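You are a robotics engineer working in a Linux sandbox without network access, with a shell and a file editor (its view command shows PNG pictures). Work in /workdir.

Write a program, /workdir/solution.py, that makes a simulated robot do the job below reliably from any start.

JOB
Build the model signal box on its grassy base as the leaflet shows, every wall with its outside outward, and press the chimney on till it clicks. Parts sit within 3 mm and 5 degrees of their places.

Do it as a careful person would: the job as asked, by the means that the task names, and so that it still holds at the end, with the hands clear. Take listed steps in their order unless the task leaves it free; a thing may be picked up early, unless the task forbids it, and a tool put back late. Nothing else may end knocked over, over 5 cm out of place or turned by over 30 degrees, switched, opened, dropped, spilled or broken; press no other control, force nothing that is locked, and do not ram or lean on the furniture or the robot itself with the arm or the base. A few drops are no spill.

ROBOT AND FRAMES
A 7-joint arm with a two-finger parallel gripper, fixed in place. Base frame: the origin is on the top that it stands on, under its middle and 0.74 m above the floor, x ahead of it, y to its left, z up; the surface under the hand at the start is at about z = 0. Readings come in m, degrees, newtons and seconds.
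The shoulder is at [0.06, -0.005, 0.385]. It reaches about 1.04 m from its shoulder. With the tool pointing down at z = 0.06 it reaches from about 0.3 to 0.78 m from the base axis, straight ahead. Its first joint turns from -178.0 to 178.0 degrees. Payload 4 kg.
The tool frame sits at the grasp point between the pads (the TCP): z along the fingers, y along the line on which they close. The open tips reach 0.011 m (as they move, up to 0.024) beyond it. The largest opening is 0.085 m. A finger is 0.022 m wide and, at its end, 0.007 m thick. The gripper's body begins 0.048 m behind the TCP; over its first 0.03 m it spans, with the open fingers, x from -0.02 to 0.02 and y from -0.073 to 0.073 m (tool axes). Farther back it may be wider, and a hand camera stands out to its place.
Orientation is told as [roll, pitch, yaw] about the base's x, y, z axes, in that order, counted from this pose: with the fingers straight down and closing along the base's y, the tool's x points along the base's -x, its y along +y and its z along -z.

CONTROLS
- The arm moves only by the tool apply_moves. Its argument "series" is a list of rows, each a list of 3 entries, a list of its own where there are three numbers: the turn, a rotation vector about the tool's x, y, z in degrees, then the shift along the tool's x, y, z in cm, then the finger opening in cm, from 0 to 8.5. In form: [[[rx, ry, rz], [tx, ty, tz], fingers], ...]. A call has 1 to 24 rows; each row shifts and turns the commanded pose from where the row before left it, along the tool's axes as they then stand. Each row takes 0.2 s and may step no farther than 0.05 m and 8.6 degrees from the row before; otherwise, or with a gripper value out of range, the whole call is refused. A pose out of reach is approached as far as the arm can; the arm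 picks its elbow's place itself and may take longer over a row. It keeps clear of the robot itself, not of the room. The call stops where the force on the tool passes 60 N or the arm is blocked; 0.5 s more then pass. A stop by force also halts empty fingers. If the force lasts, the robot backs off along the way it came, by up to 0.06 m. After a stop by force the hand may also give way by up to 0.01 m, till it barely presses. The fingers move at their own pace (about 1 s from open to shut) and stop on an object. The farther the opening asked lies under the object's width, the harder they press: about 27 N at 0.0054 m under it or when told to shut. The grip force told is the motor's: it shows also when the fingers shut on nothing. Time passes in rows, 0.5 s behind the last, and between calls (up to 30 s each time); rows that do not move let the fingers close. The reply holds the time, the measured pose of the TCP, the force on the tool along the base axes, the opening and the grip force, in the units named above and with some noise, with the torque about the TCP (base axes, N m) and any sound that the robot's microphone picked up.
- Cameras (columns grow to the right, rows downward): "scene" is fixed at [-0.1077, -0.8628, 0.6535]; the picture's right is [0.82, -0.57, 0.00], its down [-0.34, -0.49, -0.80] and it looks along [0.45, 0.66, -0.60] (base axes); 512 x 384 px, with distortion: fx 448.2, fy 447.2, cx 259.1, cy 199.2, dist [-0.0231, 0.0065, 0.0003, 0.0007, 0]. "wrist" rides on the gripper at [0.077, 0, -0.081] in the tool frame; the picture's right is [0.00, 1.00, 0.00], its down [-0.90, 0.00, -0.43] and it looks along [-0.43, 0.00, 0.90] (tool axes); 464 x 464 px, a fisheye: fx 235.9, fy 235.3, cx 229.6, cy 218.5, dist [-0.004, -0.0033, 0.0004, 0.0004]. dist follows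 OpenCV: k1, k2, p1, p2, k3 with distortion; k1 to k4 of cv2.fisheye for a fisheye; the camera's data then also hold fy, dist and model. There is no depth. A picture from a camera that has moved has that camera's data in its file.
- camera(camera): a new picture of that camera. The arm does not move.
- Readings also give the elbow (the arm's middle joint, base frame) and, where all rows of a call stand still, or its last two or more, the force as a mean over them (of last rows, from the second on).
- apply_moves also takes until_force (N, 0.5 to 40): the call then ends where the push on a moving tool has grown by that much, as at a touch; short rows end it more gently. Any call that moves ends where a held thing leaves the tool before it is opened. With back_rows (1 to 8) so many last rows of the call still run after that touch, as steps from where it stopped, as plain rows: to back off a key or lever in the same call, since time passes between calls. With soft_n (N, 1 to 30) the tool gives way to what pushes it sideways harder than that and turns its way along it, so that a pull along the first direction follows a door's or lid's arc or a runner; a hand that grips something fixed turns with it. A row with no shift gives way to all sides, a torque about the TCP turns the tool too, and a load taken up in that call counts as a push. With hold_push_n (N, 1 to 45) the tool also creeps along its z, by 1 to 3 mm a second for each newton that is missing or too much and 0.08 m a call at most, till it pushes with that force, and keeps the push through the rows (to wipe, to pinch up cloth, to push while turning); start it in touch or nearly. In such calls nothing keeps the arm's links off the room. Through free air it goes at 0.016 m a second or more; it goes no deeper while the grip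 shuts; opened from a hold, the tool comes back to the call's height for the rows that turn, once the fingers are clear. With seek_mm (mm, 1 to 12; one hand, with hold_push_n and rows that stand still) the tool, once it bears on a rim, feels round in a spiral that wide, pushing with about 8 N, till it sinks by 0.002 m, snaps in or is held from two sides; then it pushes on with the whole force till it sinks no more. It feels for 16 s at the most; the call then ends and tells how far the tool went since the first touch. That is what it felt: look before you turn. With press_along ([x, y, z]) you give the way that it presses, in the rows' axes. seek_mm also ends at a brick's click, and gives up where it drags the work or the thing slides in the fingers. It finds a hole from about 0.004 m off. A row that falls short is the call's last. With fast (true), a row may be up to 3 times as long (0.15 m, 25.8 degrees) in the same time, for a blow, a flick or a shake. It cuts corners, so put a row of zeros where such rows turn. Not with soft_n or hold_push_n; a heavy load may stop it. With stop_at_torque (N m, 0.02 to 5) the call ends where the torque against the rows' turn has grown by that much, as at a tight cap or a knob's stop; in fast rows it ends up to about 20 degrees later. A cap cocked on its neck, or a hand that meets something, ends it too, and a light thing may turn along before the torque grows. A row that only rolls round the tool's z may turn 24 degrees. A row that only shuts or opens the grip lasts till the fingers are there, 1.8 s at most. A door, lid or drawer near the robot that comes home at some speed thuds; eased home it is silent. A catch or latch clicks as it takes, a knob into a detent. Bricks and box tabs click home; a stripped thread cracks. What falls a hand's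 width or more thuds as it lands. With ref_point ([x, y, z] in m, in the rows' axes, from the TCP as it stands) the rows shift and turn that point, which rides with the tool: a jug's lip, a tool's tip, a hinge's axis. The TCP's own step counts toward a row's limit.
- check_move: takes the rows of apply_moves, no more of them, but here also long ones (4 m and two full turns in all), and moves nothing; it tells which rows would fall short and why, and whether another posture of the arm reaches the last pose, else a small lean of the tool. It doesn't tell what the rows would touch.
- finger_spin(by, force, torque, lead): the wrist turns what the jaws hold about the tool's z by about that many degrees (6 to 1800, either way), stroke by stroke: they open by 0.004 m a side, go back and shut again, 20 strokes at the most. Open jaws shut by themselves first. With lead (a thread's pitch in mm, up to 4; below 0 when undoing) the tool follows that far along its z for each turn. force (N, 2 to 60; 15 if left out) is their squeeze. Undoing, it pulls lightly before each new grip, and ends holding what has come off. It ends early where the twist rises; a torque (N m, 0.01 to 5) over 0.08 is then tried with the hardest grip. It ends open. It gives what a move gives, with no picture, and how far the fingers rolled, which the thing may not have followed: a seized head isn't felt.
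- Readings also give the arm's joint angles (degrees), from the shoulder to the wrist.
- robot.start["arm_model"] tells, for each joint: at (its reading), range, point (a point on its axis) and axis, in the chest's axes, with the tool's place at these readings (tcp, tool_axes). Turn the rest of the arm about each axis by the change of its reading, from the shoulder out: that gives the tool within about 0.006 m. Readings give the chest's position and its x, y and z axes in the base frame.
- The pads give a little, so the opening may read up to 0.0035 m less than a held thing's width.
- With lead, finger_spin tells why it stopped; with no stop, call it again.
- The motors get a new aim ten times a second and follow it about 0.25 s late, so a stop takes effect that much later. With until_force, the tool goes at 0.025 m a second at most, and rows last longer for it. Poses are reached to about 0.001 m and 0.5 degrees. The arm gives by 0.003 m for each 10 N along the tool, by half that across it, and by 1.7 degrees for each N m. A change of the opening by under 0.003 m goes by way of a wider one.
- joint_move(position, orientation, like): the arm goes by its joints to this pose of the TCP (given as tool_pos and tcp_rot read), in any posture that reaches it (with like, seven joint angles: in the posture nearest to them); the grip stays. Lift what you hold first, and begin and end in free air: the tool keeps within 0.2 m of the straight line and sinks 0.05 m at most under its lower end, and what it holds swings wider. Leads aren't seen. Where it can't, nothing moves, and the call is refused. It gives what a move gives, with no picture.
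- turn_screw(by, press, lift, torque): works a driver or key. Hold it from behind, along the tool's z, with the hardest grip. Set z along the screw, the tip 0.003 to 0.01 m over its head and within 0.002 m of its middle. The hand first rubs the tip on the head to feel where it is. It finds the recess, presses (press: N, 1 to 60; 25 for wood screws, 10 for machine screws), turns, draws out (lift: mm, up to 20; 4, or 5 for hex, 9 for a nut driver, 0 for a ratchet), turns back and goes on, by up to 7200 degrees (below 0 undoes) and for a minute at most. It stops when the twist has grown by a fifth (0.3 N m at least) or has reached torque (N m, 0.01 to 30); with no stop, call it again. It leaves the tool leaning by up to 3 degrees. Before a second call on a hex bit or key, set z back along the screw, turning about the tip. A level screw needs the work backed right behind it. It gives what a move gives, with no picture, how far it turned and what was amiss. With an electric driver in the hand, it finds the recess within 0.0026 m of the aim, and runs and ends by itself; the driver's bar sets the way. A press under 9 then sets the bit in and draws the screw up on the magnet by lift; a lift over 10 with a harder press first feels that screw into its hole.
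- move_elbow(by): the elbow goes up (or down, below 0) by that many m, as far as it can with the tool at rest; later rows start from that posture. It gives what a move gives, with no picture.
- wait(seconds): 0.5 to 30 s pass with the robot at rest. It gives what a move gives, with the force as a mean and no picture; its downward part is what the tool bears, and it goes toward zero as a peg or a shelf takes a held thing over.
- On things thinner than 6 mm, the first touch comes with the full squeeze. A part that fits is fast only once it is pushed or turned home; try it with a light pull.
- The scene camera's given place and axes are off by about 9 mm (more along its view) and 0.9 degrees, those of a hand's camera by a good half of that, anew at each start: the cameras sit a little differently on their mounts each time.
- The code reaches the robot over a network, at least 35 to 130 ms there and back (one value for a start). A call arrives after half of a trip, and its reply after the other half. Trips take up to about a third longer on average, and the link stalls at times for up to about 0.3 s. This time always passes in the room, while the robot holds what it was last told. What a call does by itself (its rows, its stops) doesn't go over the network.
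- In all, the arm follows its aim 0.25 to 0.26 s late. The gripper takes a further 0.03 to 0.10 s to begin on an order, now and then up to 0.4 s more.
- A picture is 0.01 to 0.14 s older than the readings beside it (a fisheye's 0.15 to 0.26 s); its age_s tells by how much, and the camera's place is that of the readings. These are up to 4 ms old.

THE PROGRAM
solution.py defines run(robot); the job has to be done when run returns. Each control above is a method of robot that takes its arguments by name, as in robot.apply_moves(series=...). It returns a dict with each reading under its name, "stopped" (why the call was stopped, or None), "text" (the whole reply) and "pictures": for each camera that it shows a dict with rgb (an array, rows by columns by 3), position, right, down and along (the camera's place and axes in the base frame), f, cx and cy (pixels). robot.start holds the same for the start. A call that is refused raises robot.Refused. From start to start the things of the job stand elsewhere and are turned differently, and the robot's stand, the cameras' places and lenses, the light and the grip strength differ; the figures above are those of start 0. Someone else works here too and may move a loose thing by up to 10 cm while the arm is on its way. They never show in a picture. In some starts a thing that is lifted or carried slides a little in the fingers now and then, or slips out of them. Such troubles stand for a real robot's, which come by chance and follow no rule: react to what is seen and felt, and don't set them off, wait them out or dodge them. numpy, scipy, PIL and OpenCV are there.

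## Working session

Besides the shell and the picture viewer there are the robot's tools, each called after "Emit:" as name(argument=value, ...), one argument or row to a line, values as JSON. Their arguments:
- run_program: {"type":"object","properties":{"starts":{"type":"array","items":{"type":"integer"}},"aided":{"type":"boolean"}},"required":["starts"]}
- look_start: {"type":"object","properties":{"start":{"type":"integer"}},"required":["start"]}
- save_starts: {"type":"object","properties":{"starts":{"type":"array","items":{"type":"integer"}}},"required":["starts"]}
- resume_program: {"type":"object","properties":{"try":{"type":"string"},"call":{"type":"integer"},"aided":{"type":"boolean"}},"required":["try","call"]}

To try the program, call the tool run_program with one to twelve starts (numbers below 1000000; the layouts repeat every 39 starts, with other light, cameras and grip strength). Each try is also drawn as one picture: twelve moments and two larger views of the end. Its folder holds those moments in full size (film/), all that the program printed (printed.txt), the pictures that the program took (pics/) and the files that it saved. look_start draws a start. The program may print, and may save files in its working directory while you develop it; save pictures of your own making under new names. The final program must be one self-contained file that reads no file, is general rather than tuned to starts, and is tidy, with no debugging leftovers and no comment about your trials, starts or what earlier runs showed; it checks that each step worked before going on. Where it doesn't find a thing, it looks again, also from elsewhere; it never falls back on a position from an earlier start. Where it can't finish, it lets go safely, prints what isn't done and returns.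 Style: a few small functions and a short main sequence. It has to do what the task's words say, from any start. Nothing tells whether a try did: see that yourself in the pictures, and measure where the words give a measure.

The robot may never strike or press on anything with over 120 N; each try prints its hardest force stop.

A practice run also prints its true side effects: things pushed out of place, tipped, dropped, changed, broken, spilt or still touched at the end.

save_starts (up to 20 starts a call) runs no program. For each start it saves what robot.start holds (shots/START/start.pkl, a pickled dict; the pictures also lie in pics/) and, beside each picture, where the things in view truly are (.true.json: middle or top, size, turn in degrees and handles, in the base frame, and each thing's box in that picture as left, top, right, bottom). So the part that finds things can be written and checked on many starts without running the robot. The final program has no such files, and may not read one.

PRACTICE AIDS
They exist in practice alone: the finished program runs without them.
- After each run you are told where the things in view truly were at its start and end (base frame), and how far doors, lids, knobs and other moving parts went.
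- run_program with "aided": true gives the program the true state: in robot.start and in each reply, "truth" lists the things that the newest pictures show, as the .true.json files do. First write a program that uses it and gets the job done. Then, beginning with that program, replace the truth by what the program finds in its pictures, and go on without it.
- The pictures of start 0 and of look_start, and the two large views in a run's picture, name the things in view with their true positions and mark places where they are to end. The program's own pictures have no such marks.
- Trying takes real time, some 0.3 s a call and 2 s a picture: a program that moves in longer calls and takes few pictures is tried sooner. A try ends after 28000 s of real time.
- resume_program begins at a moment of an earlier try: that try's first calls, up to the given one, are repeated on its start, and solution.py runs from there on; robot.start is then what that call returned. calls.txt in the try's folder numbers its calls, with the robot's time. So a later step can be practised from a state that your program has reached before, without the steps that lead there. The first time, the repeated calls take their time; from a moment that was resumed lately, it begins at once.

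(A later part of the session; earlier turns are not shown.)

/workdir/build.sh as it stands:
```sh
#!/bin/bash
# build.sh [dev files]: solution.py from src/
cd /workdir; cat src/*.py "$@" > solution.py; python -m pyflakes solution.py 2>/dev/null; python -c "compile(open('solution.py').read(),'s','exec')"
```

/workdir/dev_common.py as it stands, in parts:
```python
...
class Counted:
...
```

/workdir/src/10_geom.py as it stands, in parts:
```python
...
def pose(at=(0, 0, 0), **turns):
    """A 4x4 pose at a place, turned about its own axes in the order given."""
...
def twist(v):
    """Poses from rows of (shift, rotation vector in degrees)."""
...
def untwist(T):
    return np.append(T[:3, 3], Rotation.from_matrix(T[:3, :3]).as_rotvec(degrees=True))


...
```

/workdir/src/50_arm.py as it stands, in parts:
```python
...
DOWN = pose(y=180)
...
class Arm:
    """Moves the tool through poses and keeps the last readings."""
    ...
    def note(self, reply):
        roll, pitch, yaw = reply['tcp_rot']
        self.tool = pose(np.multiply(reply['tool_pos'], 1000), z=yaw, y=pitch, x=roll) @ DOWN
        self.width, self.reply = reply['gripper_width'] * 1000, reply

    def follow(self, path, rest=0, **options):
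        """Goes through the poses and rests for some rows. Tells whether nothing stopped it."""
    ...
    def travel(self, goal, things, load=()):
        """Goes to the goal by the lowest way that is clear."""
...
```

```bash
cd /workdir && head -22 runs/009_start0/printed.txt | cut -c1-220; sed -n '27,45p' runs/009_start0/replies.txt | sed 's/| chest.*\]\]//; s/| elbow[^|]*//' | cut -c1-330
```

```text
[20 v9] calibration 0.72 [ 70.39   0.53 -76.51 -19.73 -20.2   88.31]
[20 v9] found floor 3.36 0.76 [ 252.03 -370.12   12.31   -0.1     0.24  -89.98]
[20 v9] found roof 3.38 0.74 [ 393.23 -374.97    5.7     0.84   -0.27  -89.91]
[20 v9] found board 3.36 0.78 [ 300.28 -415.05   -0.      0.      0.    -89.96]
[20 v9] found staircase 2.36 0.79 [  72.56 -441.38    1.57   -0.14   -1.94   43.01]
[20 v9] found locking frame 1.48 0.81 [ 367.35 -539.83    5.87   -0.59    0.13  -64.65]
[20 v9] found lever frame 2.43 0.51 [ 463.98 -544.12   -1.51    2.08   -8.27   89.65]
[20 v9] found chimney 1.88 0.72 [  84.25 -330.95    0.1     0.61    0.78 -118.18]
[20 v9] found stove 2.38 0.67 [ 282.04 -557.     -1.78    6.77    6.97 -134.69]
[20 v9] === checkpoint 0 time 34.4 cpu 50
[20 v9] ## staircase
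[22 v10] first look staircase 2.71 0.7 [-1.2   0.45  0.51 -0.3   0.8  -0.12]
[22 v10] plan 0 [ 19.     0.    52.44   0.   180.     0.  ] (np.int64(22), np.int64(34), np.int64(34)) [-87.83 428.02 -20.84 130.71  -0.2   -1.44] [-13.29 255.56  -5.06 287.36  -0.    -0.  ]
[24 v11] second look staircase 2.7 0.69 [-0.04  0.5  -0.21  0.84 -0.05  0.55]
[34 v11] gripped 22.0 [-0.09 -0.1   0.16  0.21  0.26  0.04]
[38 v12] host base 3.36 0.7 [ 0.15  0.72  0.13  0.01 -0.03 -0.04]
[38 v12] held 0.58 [-0.21  0.18 -0.04 -0.02 -0.03  0.07]
[43 v12] above [ 0.1  -0.36 -0.2   0.01 -0.26 -0.4 ]
[44 v12] down [-0.39 -0.23  2.2   0.01 -0.26 -0.4 ] [0.0, 0.3, 1.0] [-0.03, -0.05, 0.0] stopped in row 7: the force on the tool changed by as much as was asked; the commanded pose now lies on the row's line, as far along
[49 v12] above [ 0.64 -0.05 -0.4  -0.09 -0.26  0.1 ]
[50 v12] down [ 0.12 -0.28  2.   -0.09 -0.26  0.  ] [-0.1, 0.4, -0.1] [-0.02, 0.01, -0.01] stopped in row 6: the force on the tool changed by as much as was asked; the commanded pose now lies on the row's line, as far al
[55 v12] above [-1.03  0.25  0.4   0.21  0.04 -0.  ]
27 apply_moves {'series': (2, [0.1, 0.23, 0.44], np.float64(3.4))} -> time: 73.5 | tool_pos: [0.0838, -0.4289, 0.0799] | tcp_rot: [-0.4, -1.2, 43.4] | ft_force: [-0.2, -0.1, 0.6] | torque: [0.01, 0.02, -0.02] | gripper_width: 0.0343 | gripper_force: 0.0 | joint angles: [-85.8, 46.1, 3.0, 109.8, -8.0, 24.8, -41.4] | joints allow 
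28 apply_moves {'series': (8, [0.32, 0.05, 25.34], np.float64(3.4)), 'until_force': 5} -> time: 75.7 | tool_pos: [0.0834, -0.4285, 0.0541] | tcp_rot: [-0.4, -1.2, 43.4] | ft_force: [0.3, -0.4, -0.1] | torque: [0.02, 0.0, -0.01] | gripper_width: 0.0343 | gripper_force: 0.0 | joint angles: [-86.2, 49.5, 2.5, 109.7, -8.5, 21.5, -40
29 apply_moves {'series': (2, [-0.14, -0.67, -0.46], np.float64(3.4))} -> time: 76.7 | tool_pos: [0.084, -0.4292, 0.0556] | tcp_rot: [0.0, -0.6, 43.9] | ft_force: [0.6, -0.2, 0.5] | torque: [-0.01, 0.02, -0.03] | gripper_width: 0.0343 | gripper_force: 0.1 | joint angles: [-85.0, 49.4, 3.3, 109.8, -8.2, 21.5, -41.3] | joints allo
30 apply_moves {'series': (2, [-0.18, 0.26, 1.04], np.float64(3.4))} -> time: 77.8 | tool_pos: [0.0845, -0.428, 0.0541] | tcp_rot: [-0.5, -0.7, 43.4] | ft_force: [-0.3, 0.0, 0.1] | torque: [-0.01, -0.02, 0.03] | gripper_width: 0.0343 | gripper_force: 0.1 | joint angles: [-85.6, 49.4, 2.8, 110.2, -8.6, 20.7, -41.1] | joints allow
31 apply_moves {'series': (2, [0.99, -0.28, -0.48], np.float64(3.4))} -> time: 78.8 | tool_pos: [0.0838, -0.4295, 0.0545] | tcp_rot: [-0.4, -1.2, 43.4] | ft_force: [0.3, -0.4, 0.4] | torque: [0.03, 0.01, 0.0] | gripper_width: 0.0343 | gripper_force: 0.1 | joint angles: [-86.1, 49.5, 2.6, 109.5, -8.6, 21.7, -40.8] | joints allow 
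32 apply_moves {'series': (2, [-0.54, 0.33, -0.05], np.float64(3.4))} -> time: 79.8 | tool_pos: [0.0839, -0.4286, 0.0549] | tcp_rot: [0.1, -1.1, 43.4] | ft_force: [-0.3, 0.5, 0.9] | torque: [-0.02, 0.01, -0.01] | gripper_width: 0.0343 | gripper_force: 0.0 | joint angles: [-85.4, 49.5, 3.1, 109.4, -8.4, 22.0, -41.3] | joints allo
33 apply_moves {'series': (2, [0.16, -0.25, 0.33], np.float64(3.4))} -> time: 80.9 | tool_pos: [0.0843, -0.429, 0.0546] | tcp_rot: [-0.4, -1.2, 43.4] | ft_force: [0.1, 0.5, 0.9] | torque: [0.03, -0.03, -0.02] | gripper_width: 0.0343 | gripper_force: 0.1 | joint angles: [-86.0, 49.5, 2.6, 109.7, -8.6, 21.5, -40.8] | joints allow 
34 apply_moves {'series': (1, [-0.0, 0.0, 0.0], 0.0)} -> time: 82.1 | tool_pos: [0.0841, -0.4289, 0.0544] | tcp_rot: [-0.5, -0.7, 43.4] | ft_force: [0.2, 0.6, -0.3] | mean force: [0.21, -0.1, -0.14] | torque: [0.0, -0.03, 0.01] | gripper_width: 0.022 | gripper_force: 26.7 | joint angles: [-85.6, 49.4, 2.8, 110.1, -8.6, 20.8, -41
35 apply_moves {'series': (5, [-0.6, -0.36, -39.99], 0.0)} -> time: 83.7 | tool_pos: [0.0841, -0.4276, 0.0941] | tcp_rot: [-0.5, -0.7, 43.5] | ft_force: [0.4, -0.4, 0.1] | torque: [0.0, 0.02, -0.02] | gripper_width: 0.022 | gripper_force: 26.8 | joint angles: [-85.9, 44.0, 2.5, 110.4, -6.1, 25.8, -43.4] | joints allow a turn abo
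36 apply_moves {'series': (24, [-92.13, -315.03, -61.25], 0.0)} -> time: 89.5 | tool_pos: [0.3161, -0.144, 0.1604] | tcp_rot: [-0.1, 0.6, -135.6] | ft_force: [0.3, -0.1, -0.3] | torque: [0.03, -0.02, 0.03] | gripper_width: 0.022 | gripper_force: 27.3 | joint angles: [-58.8, 31.9, -38.3, 132.6, 42.8, 27.9, 30.2] | joints allow a 
37 apply_moves {'series': (10, [71.79, -42.62, 73.09], 0.0)} -> time: 92.6 | tool_pos: [0.3091, -0.0596, 0.0864] | tcp_rot: [0.2, 0.3, -86.3] | ft_force: [0.0, 0.6, -0.4] | mean force: [0.03, -0.09, -0.62] | torque: [-0.01, 0.02, -0.04] | gripper_width: 0.022 | gripper_force: 26.7 | joint angles: [-33.8, 43.4, -26.8, 141.9, 96.4
38 camera {'camera': 'wrist'} -> taken
39 apply_moves {'series': (2, [0.84, 0.28, 10.09], 0.0)} -> time: 94.2 | tool_pos: [0.3095, -0.0587, 0.0759] | tcp_rot: [0.1, 0.3, -85.8] | ft_force: [0.3, 0.2, -1.0] | torque: [0.0, -0.01, 0.0] | gripper_width: 0.022 | gripper_force: 26.8 | joint angles: [-34.3, 46.2, -27.9, 141.8, 102.4, 19.9, 5.2] | joints allow a turn about 
40 apply_moves {'series': (2, [0.02, -0.19, -0.41], 0.0)} -> time: 95.2 | tool_pos: [0.3091, -0.0585, 0.0766] | tcp_rot: [-0.3, 0.3, -85.8] | ft_force: [-1.3, 0.1, -0.2] | torque: [0.0, 0.02, 0.01] | gripper_width: 0.022 | gripper_force: 27.3 | joint angles: [-33.4, 45.7, -26.9, 141.5, 100.1, 19.0, 7.3] | joints allow a turn abo
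41 apply_moves {'series': (2, [-0.22, 0.2, 0.29], 0.0)} -> time: 96.2 | tool_pos: [0.3091, -0.0584, 0.0766] | tcp_rot: [-0.4, 0.3, -85.8] | ft_force: [0.5, 0.4, 0.0] | torque: [-0.02, 0.01, 0.0] | gripper_width: 0.022 | gripper_force: 26.5 | joint angles: [-33.4, 45.7, -26.9, 141.5, 100.1, 19.0, 7.3] | joints allow a turn about 
42 apply_moves {'series': (2, [-0.32, 0.19, 0.29], 0.0)} -> time: 97.3 | tool_pos: [0.3099, -0.0592, 0.0765] | tcp_rot: [0.3, 0.4, -85.8] | ft_force: [0.0, 0.1, 0.2] | torque: [0.02, -0.02, 0.01] | gripper_width: 0.022 | gripper_force: 26.4 | joint angles: [-34.5, 46.1, -27.9, 141.9, 103.3, 19.8, 4.5] | joints allow a turn about
43 apply_moves {'series': (2, [0.54, -0.55, 0.19], 0.0)} -> time: 98.3 | tool_pos: [0.3088, -0.0586, 0.0762] | tcp_rot: [0.0, 0.0, -86.3] | ft_force: [0.3, 0.2, -0.6] | torque: [0.01, -0.02, 0.01] | gripper_width: 0.022 | gripper_force: 27.4 | joint angles: [-33.8, 46.1, -27.8, 141.9, 102.5, 20.2, 4.1] | joints allow a turn abou
44 apply_moves {'series': (8, [0.01, -0.0, 8.0], 0.0), 'until_force': 4} -> time: 100.3 | tool_pos: [0.3089, -0.0581, 0.0726] | tcp_rot: [0.0, 0.0, -86.3] | ft_force: [0.0, 0.3, 1.0] | torque: [-0.03, -0.05, 0.0] | gripper_width: 0.022 | gripper_force: 26.5 | joint angles: [-34.1, 47.2, -28.4, 141.9, 104.3, 21.1, 2.3] | joints a
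45 apply_moves {'series': (2, [-1.32, 0.38, -3.71], 0.0)} -> time: 101.4 | tool_pos: [0.3099, -0.0594, 0.0765] | tcp_rot: [0.0, -0.1, -85.8] | ft_force: [-0.2, -0.4, -0.6] | torque: [0.02, 0.04, -0.03] | gripper_width: 0.022 | gripper_force: 26.5 | joint angles: [-33.6, 45.9, -27.5, 141.8, 102.1, 19.9, 5.1] | joints allow a turn
```

```bash
cd /workdir && cat > dev3.py <<'EOF'
def run(robot):
    robot=Counted(robot); arm=Arm(robot)
    for T0 in (pose((330,-150,110),z=-86)@DOWN, pose((450,-200,110),z=100)@DOWN):
        arm.travel(T0,[]); print('start',untwist(inv(T0)@arm.tool),arm.reply['joint angles'])
        for k,st in ((0,.25),(1,.25),(3,.1),(4,.1),(5,.1)):
            o=[]
            for i in [1,2,3,4,5,6,5,4,3,2,1,0]:
                v=np.zeros(6); v[k]=st*i; T=T0@twist(v); arm.follow([T]); o.append(untwist(inv(T0)@arm.tool))
                if k in(0,3): print(i,o[-1],arm.reply['joint angles'])
            print('axis',k,np.array(o)[:,k])
        for d in ((8,0,0),(-8,0,0),(0,8,0),(0,-8,0),(0,0,-8),(0,0,-8),(0,0,8)):
            arm.follow([T0@pose(d)]*2+[T0],rest=1); a=untwist(inv(T0)@arm.tool); arm.note(robot.wait(seconds=2)); print('from',d,a,untwist(inv(T0)@arm.tool))
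EOF
./build.sh dev_common.py dev3.py
```

```text
(no output)
```

Emit:
run_program(
  starts=[0],
)

```text
start 0: the program ran to its end; ended at 171 s after 151 calls; force stops 0; side effects: none; picture: runs/010_start0/film.png
truly, at the start (base frame, m): grassy kit base middle [0.302, -0.117, 0.04], turned -86.0 degrees; windowed long brick wall middle [0.311, 0.236, 0.034], turned -90.0 degrees; plain long brick wall middle [0.363, 0.236, 0.034], turned -90.0 degrees; plain short brick wall middle [0.311, 0.1, 0.034], turned -90.0 degrees; brick door wall middle [0.363, 0.1, 0.034], turned -90.0 degrees; long glazed wall middle [0.207, 0.236, 0.031], turned -90.0 degrees; long boarded wall middle [0.259, 0.236, 0.031], turned -90.0 degrees; boarded door wall middle [0.207, 0.1, 0.031], turned -90.0 degrees; short glazed wall middle [0.259, 0.1, 0.031], turned -90.0 degrees; locking frame middle [0.367, -0.54, 0.019], turned -65.0 degrees; cabin floor middle [0.252, -0.37, 0.041], turned -90.0 degrees; lever frame middle [0.463, -0.545, 0.014], turned 89.0 degrees; round stove middle [0.281, -0.56, 0.018], turned -138.0 degrees; slate roof middle [0.393, -0.375, 0.03], turned -90.0 degrees; brick staircase middle [0.071, -0.441, 0.031], turned 43.0 degrees; brick chimney middle [0.084, -0.331, 0.018], turned 61.0 degrees
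truly, at the end (base frame, m): grassy kit base middle [0.302, -0.117, 0.04], turned -86.0 degrees; windowed long brick wall middle [0.311, 0.236, 0.034], turned -90.0 degrees; plain long brick wall middle [0.363, 0.236, 0.034], turned -90.0 degrees; plain short brick wall middle [0.311, 0.1, 0.034], turned -90.0 degrees; brick door wall middle [0.363, 0.1, 0.034], turned -90.0 degrees; long glazed wall middle [0.207, 0.236, 0.031], turned -90.0 degrees; long boarded wall middle [0.259, 0.236, 0.031], turned -90.0 degrees; boarded door wall middle [0.207, 0.1, 0.031], turned -90.0 degrees; short glazed wall middle [0.259, 0.1, 0.031], turned -90.0 degrees; locking frame middle [0.367, -0.54, 0.019], turned -65.0 degrees; cabin floor middle [0.252, -0.37, 0.041], turned -90.0 degrees; lever frame middle [0.463, -0.545, 0.014], turned 89.0 degrees; round stove middle [0.281, -0.56, 0.018], turned -138.0 degrees; slate roof middle [0.393, -0.375, 0.03], turned -90.0 degrees; brick staircase middle [0.071, -0.441, 0.031], turned 43.0 degrees; brick chimney middle [0.084, -0.331, 0.018], turned 61.0 degrees
0.    0.  ] [-16.8, 42.9, 15.9, 108.8, -21.6, 31.0, -32.7]
4 [ 1.37  0.85 -2.3   0.3  -0.    0.  ] [-16.8, 42.9, 15.9, 108.8, -21.6, 31.0, -32.7]
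3 [ 1.37  0.85 -2.3   0.3  -0.    0.  ] [-16.8, 42.9, 15.9, 108.8, -21.6, 31.0, -32.7]
2 [ 0.61  0.01 -2.1   0.3  -0.    0.  ] [-16.6, 42.9, 16.0, 108.7, -21.6, 31.0, -32.8]
1 [ 0.36  0.27 -1.5   0.2   0.   -0.  ] [-16.7, 43.0, 15.9, 108.8, -21.7, 30.9, -32.8]
0 [ 0.06  0.82 -1.5   0.3  -0.    0.  ] [-16.7, 42.9, 15.9, 109.0, -21.7, 30.8, -32.7]
axis 0 [0.14 0.82 0.71 0.72 0.71 1.45 1.37 1.37 1.37 0.61 0.36 0.06]
axis 1 [0.74 0.74 0.74 0.74 1.57 1.45 1.45 0.9  1.02 1.02 0.92 0.22]
1 [ 0.65  0.32 -1.4   0.3  -0.    0.  ] [-16.7, 43.0, 15.9, 108.8, -21.7, 30.9, -32.7]
2 [ 0.65  0.32 -1.4   0.3  -0.    0.  ] [-16.7, 43.0, 15.9, 108.8, -21.7, 30.9, -32.7]
3 [ 0.65  0.32 -1.4   0.3  -0.    0.  ] [-16.7, 43.0, 15.9, 108.8, -21.7, 30.9, -32.7]
4 [ 0.65  0.32 -1.4   0.3  -0.    0.  ] [-16.7, 43.0, 15.9, 108.8, -21.7, 30.9, -32.7]
5 [ 0.67  0.22 -1.4   0.3  -0.    0.  ] [-16.7, 43.0, 15.9, 108.8, -21.7, 30.9, -32.7]
6 [ 0.65  0.32 -1.4   0.3  -0.    0.  ] [-16.7, 43.0, 15.9, 108.8, -21.7, 30.9, -32.7]
5 [ 0.65  0.32 -1.4   0.3  -0.    0.  ] [-16.7, 43.0, 15.9, 108.8, -21.7, 30.9, -32.7]
4 [ 0.65  0.32 -1.4   0.3  -0.    0.  ] [-16.7, 43.0, 15.9, 108.8, -21.7, 30.9, -32.7]
3 [ 0.65  0.32 -1.4   0.3  -0.    0.  ] [-16.7, 43.0, 15.9, 108.8, -21.7, 30.9, -32.7]
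2 [ 0.65  0.32 -1.4   0.3  -0.    0.  ] [-16.7, 43.0, 15.9, 108.8, -21.7, 30.9, -32.7]
1 [ 0.67  0.22 -1.4   0.3  -0.    0.  ] [-16.7, 43.0, 15.9, 108.8, -21.7, 30.9, -32.7]
0 [ 0.67  0.22 -1.4   0.3  -0.    0.  ] [-16.7, 43.0, 15.9, 108.8, -21.7, 30.9, -32.7]
axis 3 [0.3 0.3 0.3 0.3 0.3 0.3 0.3 0.3 0.3 0.3 0.3 0.3]
axis 4 [-0.   0.3  0.4  0.4  0.4  0.4  0.4  0.4  0.4  0.4  0.4  0.4]
axis 5 [0.  0.3 0.3 0.3 0.3 0.8 0.8 0.8 0.3 0.3 0.3 0.3]
from (8, 0, 0) [ 0.57  0.2  -1.3   0.1   0.1   0.3 ] [ 0.69  0.12 -1.3   0.1   0.1   0.3 ]
from (-8, 0, 0) [ 0.13  0.43 -1.4   0.1   0.1   0.3 ] [ 0.13  0.43 -1.6   0.1   0.1   0.3 ]
from (0, 8, 0) [-0.32 -0.46 -1.6   0.1   0.1   0.3 ] [-0.14 -0.33 -1.6   0.1   0.1   0.3 ]
from (0, -8, 0) [-0.2   0.57 -1.5   0.1   0.1   0.4 ] [-0.19  0.48 -1.5   0.1   0.1   0.3 ]
from (0, 0, -8) [-0.53  0.11 -1.3   0.1   0.1   0.3 ] [-0.51  0.01 -1.5   0.1   0.1   0.3 ]
from (0, 0, -8) [ 0.35  0.87 -1.5   0.1   0.1   0.4 ] [ 0.39  0.68 -1.7   0.1   0.1   0.3 ]
from (0, 0, 8) [ 0.54 -0.21 -1.4   0.1   0.1   0.3 ] [ 0.63 -0.09 -1.3   0.1   0.1   0.3 ]
```

```bash
cd /workdir && cat runs/010_start0/printed.txt | sed 's/  */ /g'
```

```text
start [-0.11 0.19 -1.6 -0. 0.1 0.2 ] [-44.7, 37.6, -20.7, 132.0, 45.7, 17.4, 77.5]
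1 [-0.11 0.19 -1.7 -0. 0.1 0.2 ] [-44.7, 37.6, -20.7, 132.0, 45.6, 17.4, 77.5]
2 [ 0.6 0.04 -1.4 -0. 0.1 0.2 ] [-44.5, 37.5, -20.5, 132.1, 45.7, 17.2, 77.3]
3 [ 0.71 -0.05 -1.2 -0. 0.1 0.2 ] [-44.5, 37.6, -20.5, 132.1, 45.7, 17.2, 77.3]
4 [ 0.7 0.05 -1.3 -0. 0.1 0.2 ] [-44.5, 37.5, -20.5, 132.1, 45.7, 17.2, 77.3]
5 [ 0.71 -0.05 -1.3 -0. 0.1 0.2 ] [-44.5, 37.6, -20.5, 132.1, 45.7, 17.2, 77.3]
6 [ 1.76 0.62 -1.3 -0. 0.1 0.3 ] [-44.3, 37.6, -20.5, 132.0, 45.7, 17.2, 77.1]
5 [ 1.86 0.63 -1.3 -0. 0.1 0.2 ] [-44.3, 37.6, -20.5, 132.0, 45.7, 17.2, 77.2]
4 [ 1.76 0.62 -1.3 -0. 0.1 0.2 ] [-44.3, 37.6, -20.5, 132.0, 45.7, 17.2, 77.2]
3 [ 0.71 -0.05 -1.4 -0. 0.1 0.2 ] [-44.5, 37.6, -20.5, 132.1, 45.7, 17.2, 77.3]
2 [ 0.71 -0.05 -1.4 -0. 0.1 0.2 ] [-44.5, 37.6, -20.5, 132.1, 45.7, 17.2, 77.3]
1 [ 0.71 -0.05 -1.4 -0. 0.1 0.2 ] [-44.5, 37.6, -20.5, 132.1, 45.7, 17.2, 77.3]
0 [ 0.71 -0.05 -1.4 -0. 0.1 0.2 ] [-44.5, 37.6, -20.5, 132.1, 45.7, 17.2, 77.3]
axis 0 [-0.11 0.6 0.71 0.7 0.71 1.76 1.86 1.76 0.71 0.71 0.71 0.71]
axis 1 [-0.05 0.93 0.63 0.72 0.73 0.73 0.72 0.73 0.72 0.73 0.73 0.73]
1 [ 0.35 0.73 -1.3 -0. 0.1 0.2 ] [-44.6, 37.6, -20.7, 131.9, 45.6, 17.4, 77.4]
2 [ 0.25 0.72 -1.3 -0. 0.1 0.2 ] [-44.6, 37.6, -20.7, 131.9, 45.6, 17.4, 77.4]
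3 [-0.04 -0.81 -1.4 -0. 0.1 0.2 ] [-44.7, 37.6, -20.5, 132.1, 45.8, 17.2, 77.4]
4 [ 0.04 -0.6 -1.4 -0. 0.1 0.2 ] [-44.6, 37.6, -20.5, 132.1, 45.8, 17.2, 77.4]
5 [ 0.32 -0.28 -1.5 0.7 0. 0.2 ] [-44.4, 37.8, -21.0, 131.5, 45.2, 18.5, 77.5]
6 [ 0.32 -0.28 -1.5 0.7 0. 0.2 ] [-44.4, 37.8, -21.0, 131.5, 45.2, 18.5, 77.5]
5 [ 0.32 -0.28 -1.5 0.7 0. 0.2 ] [-44.4, 37.8, -21.0, 131.5, 45.2, 18.5, 77.5]
4 [ 0.31 -0.18 -1.3 0.7 0. 0.2 ] [-44.4, 37.8, -21.0, 131.5, 45.2, 18.5, 77.5]
3 [ 0.32 -0.28 -1.3 0.7 0. 0.2 ] [-44.4, 37.8, -21.0, 131.5, 45.2, 18.5, 77.5]
2 [ 0.33 -0.38 -1.3 0.3 -0.3 0.3 ] [-43.7, 37.5, -20.0, 132.0, 45.9, 17.4, 76.7]
1 [ 0.42 -0.27 -1.4 -0. 0.1 0.2 ] [-44.6, 37.5, -20.6, 132.1, 45.8, 17.2, 77.4]
0 [ 0.51 -0.16 -1.3 -0. 0.1 0.2 ] [-44.6, 37.6, -20.6, 132.1, 45.7, 17.2, 77.3]
axis 3 [-0. -0. -0. -0. 0.7 0.7 0.7 0.7 0.7 0.3 -0. -0. ]
axis 4 [0.1 0.1 0.1 0.1 0.1 0.6 0.5 0.6 0.6 0.6 0.1 0.1]
axis 5 [0.2 0.2 0.2 0.7 0.7 0.7 0.7 0.6 0.7 0.1 0.1 0.1]
from (8, 0, 0) [ 0.51 -0.06 -1.4 -0.1 0.1 0.1 ] [ 0.51 -0.16 -1.5 -0.1 0.1 0.1 ]
from (-8, 0, 0) [ 0.66 -0.86 -2. -0.1 0.1 0.1 ] [ 0.55 -0.76 -1.9 -0.1 0.1 0.1 ]
from (0, 8, 0) [ 0.65 -0.66 -1.7 -0.1 0.1 0.1 ] [ 0.74 -0.55 -1.7 -0.1 0.1 0.1 ]
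from (0, -8, 0) [ 0.27 -0.98 -1.7 -0. 0.1 0.1 ] [ 0.28 -1.08 -1.7 -0.1 0.1 0.1 ]
from (0, 0, -8) [ 1.05 -0.63 -1.6 -0. 0.1 0.1 ] [ 0.85 -0.64 -1.7 -0.1 0.1 0.1 ]
from (0, 0, -8) [ 0.05 -0.7 -1.5 -0.1 0.1 0.2 ] [ 0.16 -0.79 -1.5 -0.1 0.1 0.1 ]
from (0, 0, 8) [ 0.88 0.26 -1.8 -0.1 0.1 0.1 ] [ 0.99 0.17 -1.7 -0.1 0.1 0.1 ]
start [ 0.13 0.43 -0.9 0.2 0. -0. ] [-16.7, 43.0, 15.9, 109.0, -21.7, 30.8, -32.8]
1 [ 0.14 0.33 -1.2 0.3 -0. 0. ] [-16.7, 43.0, 15.9, 109.0, -21.7, 30.8, -32.7]
2 [ 0.82 -0.06 -1.2 0.3 -0. 0. ] [-16.7, 43.1, 15.9, 108.7, -21.7, 30.9, -32.8]
3 [ 0.71 0.02 -1.1 0.3 -0. 0. ] [-16.7, 43.1, 15.9, 108.8, -21.7, 30.9, -32.8]
4 [ 0.72 -0.08 -1.1 0.3 -0. 0. ] [-16.7, 43.0, 15.9, 108.8, -21.7, 30.9, -32.8]
5 [ 0.71 0.02 -1.1 0.3 -0. 0. ] [-16.7, 43.1, 15.9, 108.8, -21.7, 30.9, -32.8]
6 [ 1.45 0.97 -2.4 0.3 -0. 0. ] [-16.8, 42.9, 15.9, 108.8, -21.6, 31.0, -32.7]
5 [ 1.37 0.85 -2.2 0.3 -0. 0. ] [-16.8, 42.9, 15.9, 108.8, -21.6, 31.0, -32.7]
4 [ 1.37 0.85 -2.3 0.3 -0. 0. ] [-16.8, 42.9, 15.9, 108.8, -21.6, 31.0, -32.7]
3 [ 1.37 0.85 -2.3 0.3 -0. 0. ] [-16.8, 42.9, 15.9, 108.8, -21.6, 31.0, -32.7]
2 [ 0.61 0.01 -2.1 0.3 -0. 0. ] [-16.6, 42.9, 16.0, 108.7, -21.6, 31.0, -32.8]
1 [ 0.36 0.27 -1.5 0.2 0. -0. ] [-16.7, 43.0, 15.9, 108.8, -21.7, 30.9, -32.8]
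0 [ 0.06 0.82 -1.5 0.3 -0. 0. ] [-16.7, 42.9, 15.9, 109.0, -21.7, 30.8, -32.7]
axis 0 [0.14 0.82 0.71 0.72 0.71 1.45 1.37 1.37 1.37 0.61 0.36 0.06]
axis 1 [0.74 0.74 0.74 0.74 1.57 1.45 1.45 0.9 1.02 1.02 0.92 0.22]
1 [ 0.65 0.32 -1.4 0.3 -0. 0. ] [-16.7, 43.0, 15.9, 108.8, -21.7, 30.9, -32.7]
2 [ 0.65 0.32 -1.4 0.3 -0. 0. ] [-16.7, 43.0, 15.9, 108.8, -21.7, 30.9, -32.7]
3 [ 0.65 0.32 -1.4 0.3 -0. 0. ] [-16.7, 43.0, 15.9, 108.8, -21.7, 30.9, -32.7]
4 [ 0.65 0.32 -1.4 0.3 -0. 0. ] [-16.7, 43.0, 15.9, 108.8, -21.7, 30.9, -32.7]
5 [ 0.67 0.22 -1.4 0.3 -0. 0. ] [-16.7, 43.0, 15.9, 108.8, -21.7, 30.9, -32.7]
6 [ 0.65 0.32 -1.4 0.3 -0. 0. ] [-16.7, 43.0, 15.9, 108.8, -21.7, 30.9, -32.7]
5 [ 0.65 0.32 -1.4 0.3 -0. 0. ] [-16.7, 43.0, 15.9, 108.8, -21.7, 30.9, -32.7]
4 [ 0.65 0.32 -1.4 0.3 -0. 0. ] [-16.7, 43.0, 15.9, 108.8, -21.7, 30.9, -32.7]
3 [ 0.65 0.32 -1.4 0.3 -0. 0. ] [-16.7, 43.0, 15.9, 108.8, -21.7, 30.9, -32.7]
2 [ 0.65 0.32 -1.4 0.3 -0. 0. ] [-16.7, 43.0, 15.9, 108.8, -21.7, 30.9, -32.7]
1 [ 0.67 0.22 -1.4 0.3 -0. 0. ] [-16.7, 43.0, 15.9, 108.8, -21.7, 30.9, -32.7]
0 [ 0.67 0.22 -1.4 0.3 -0. 0. ] [-16.7, 43.0, 15.9, 108.8, -21.7, 30.9, -32.7]
axis 3 [0.3 0.3 0.3 0.3 0.3 0.3 0.3 0.3 0.3 0.3 0.3 0.3]
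axis 4 [-0. 0.3 0.4 0.4 0.4 0.4 0.4 0.4 0.4 0.4 0.4 0.4]
axis 5 [0. 0.3 0.3 0.3 0.3 0.8 0.8 0.8 0.3 0.3 0.3 0.3]
from (8, 0, 0) [ 0.57 0.2 -1.3 0.1 0.1 0.3 ] [ 0.69 0.12 -1.3 0.1 0.1 0.3 ]
from (-8, 0, 0) [ 0.13 0.43 -1.4 0.1 0.1 0.3 ] [ 0.13 0.43 -1.6 0.1 0.1 0.3 ]
from (0, 8, 0) [-0.32 -0.46 -1.6 0.1 0.1 0.3 ] [-0.14 -0.33 -1.6 0.1 0.1 0.3 ]
from (0, -8, 0) [-0.2 0.57 -1.5 0.1 0.1 0.4 ] [-0.19 0.48 -1.5 0.1 0.1 0.3 ]
from (0, 0, -8) [-0.53 0.11 -1.3 0.1 0.1 0.3 ] [-0.51 0.01 -1.5 0.1 0.1 0.3 ]
from (0, 0, -8) [ 0.35 0.87 -1.5 0.1 0.1 0.4 ] [ 0.39 0.68 -1.7 0.1 0.1 0.3 ]
from (0, 0, 8) [ 0.54 -0.21 -1.4 0.1 0.1 0.3 ] [ 0.63 -0.09 -1.3 0.1 0.1 0.3 ]
```

```bash
cd /workdir && ls && wc -l src/*.py && cat build.sh
```

```text
_all.py
arm.py
ba.py
base.py
build.sh
cal0.pkl
coldata.pkl
colfit.py
colours.py
colplot.py
dev1.py
dev2.py
dev3.py
dev_common.py
dims.py
lay.py
lib.py
mont.py
mounts8.pkl
o1
o2
ortho.py
pics
runs
shots
solution.py
src
start0
t.py
t2.py
test_find.py
test_plan.py
worlds8.pkl
  124 src/10_geom.py
  121 src/20_models.py
   55 src/30_view.py
  119 src/32_colour.py
   70 src/35_edges.py
   58 src/37_find.py
  141 src/50_arm.py
  143 src/60_plan.py
  155 src/70_work.py
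  986 total
#!/bin/bash
# build.sh [dev files]: solution.py from src/
cd /workdir; cat src/*.py "$@" > solution.py; python -m pyflakes solution.py 2>/dev/null; python -c "compile(open('solution.py').read(),'s','exec')"
```

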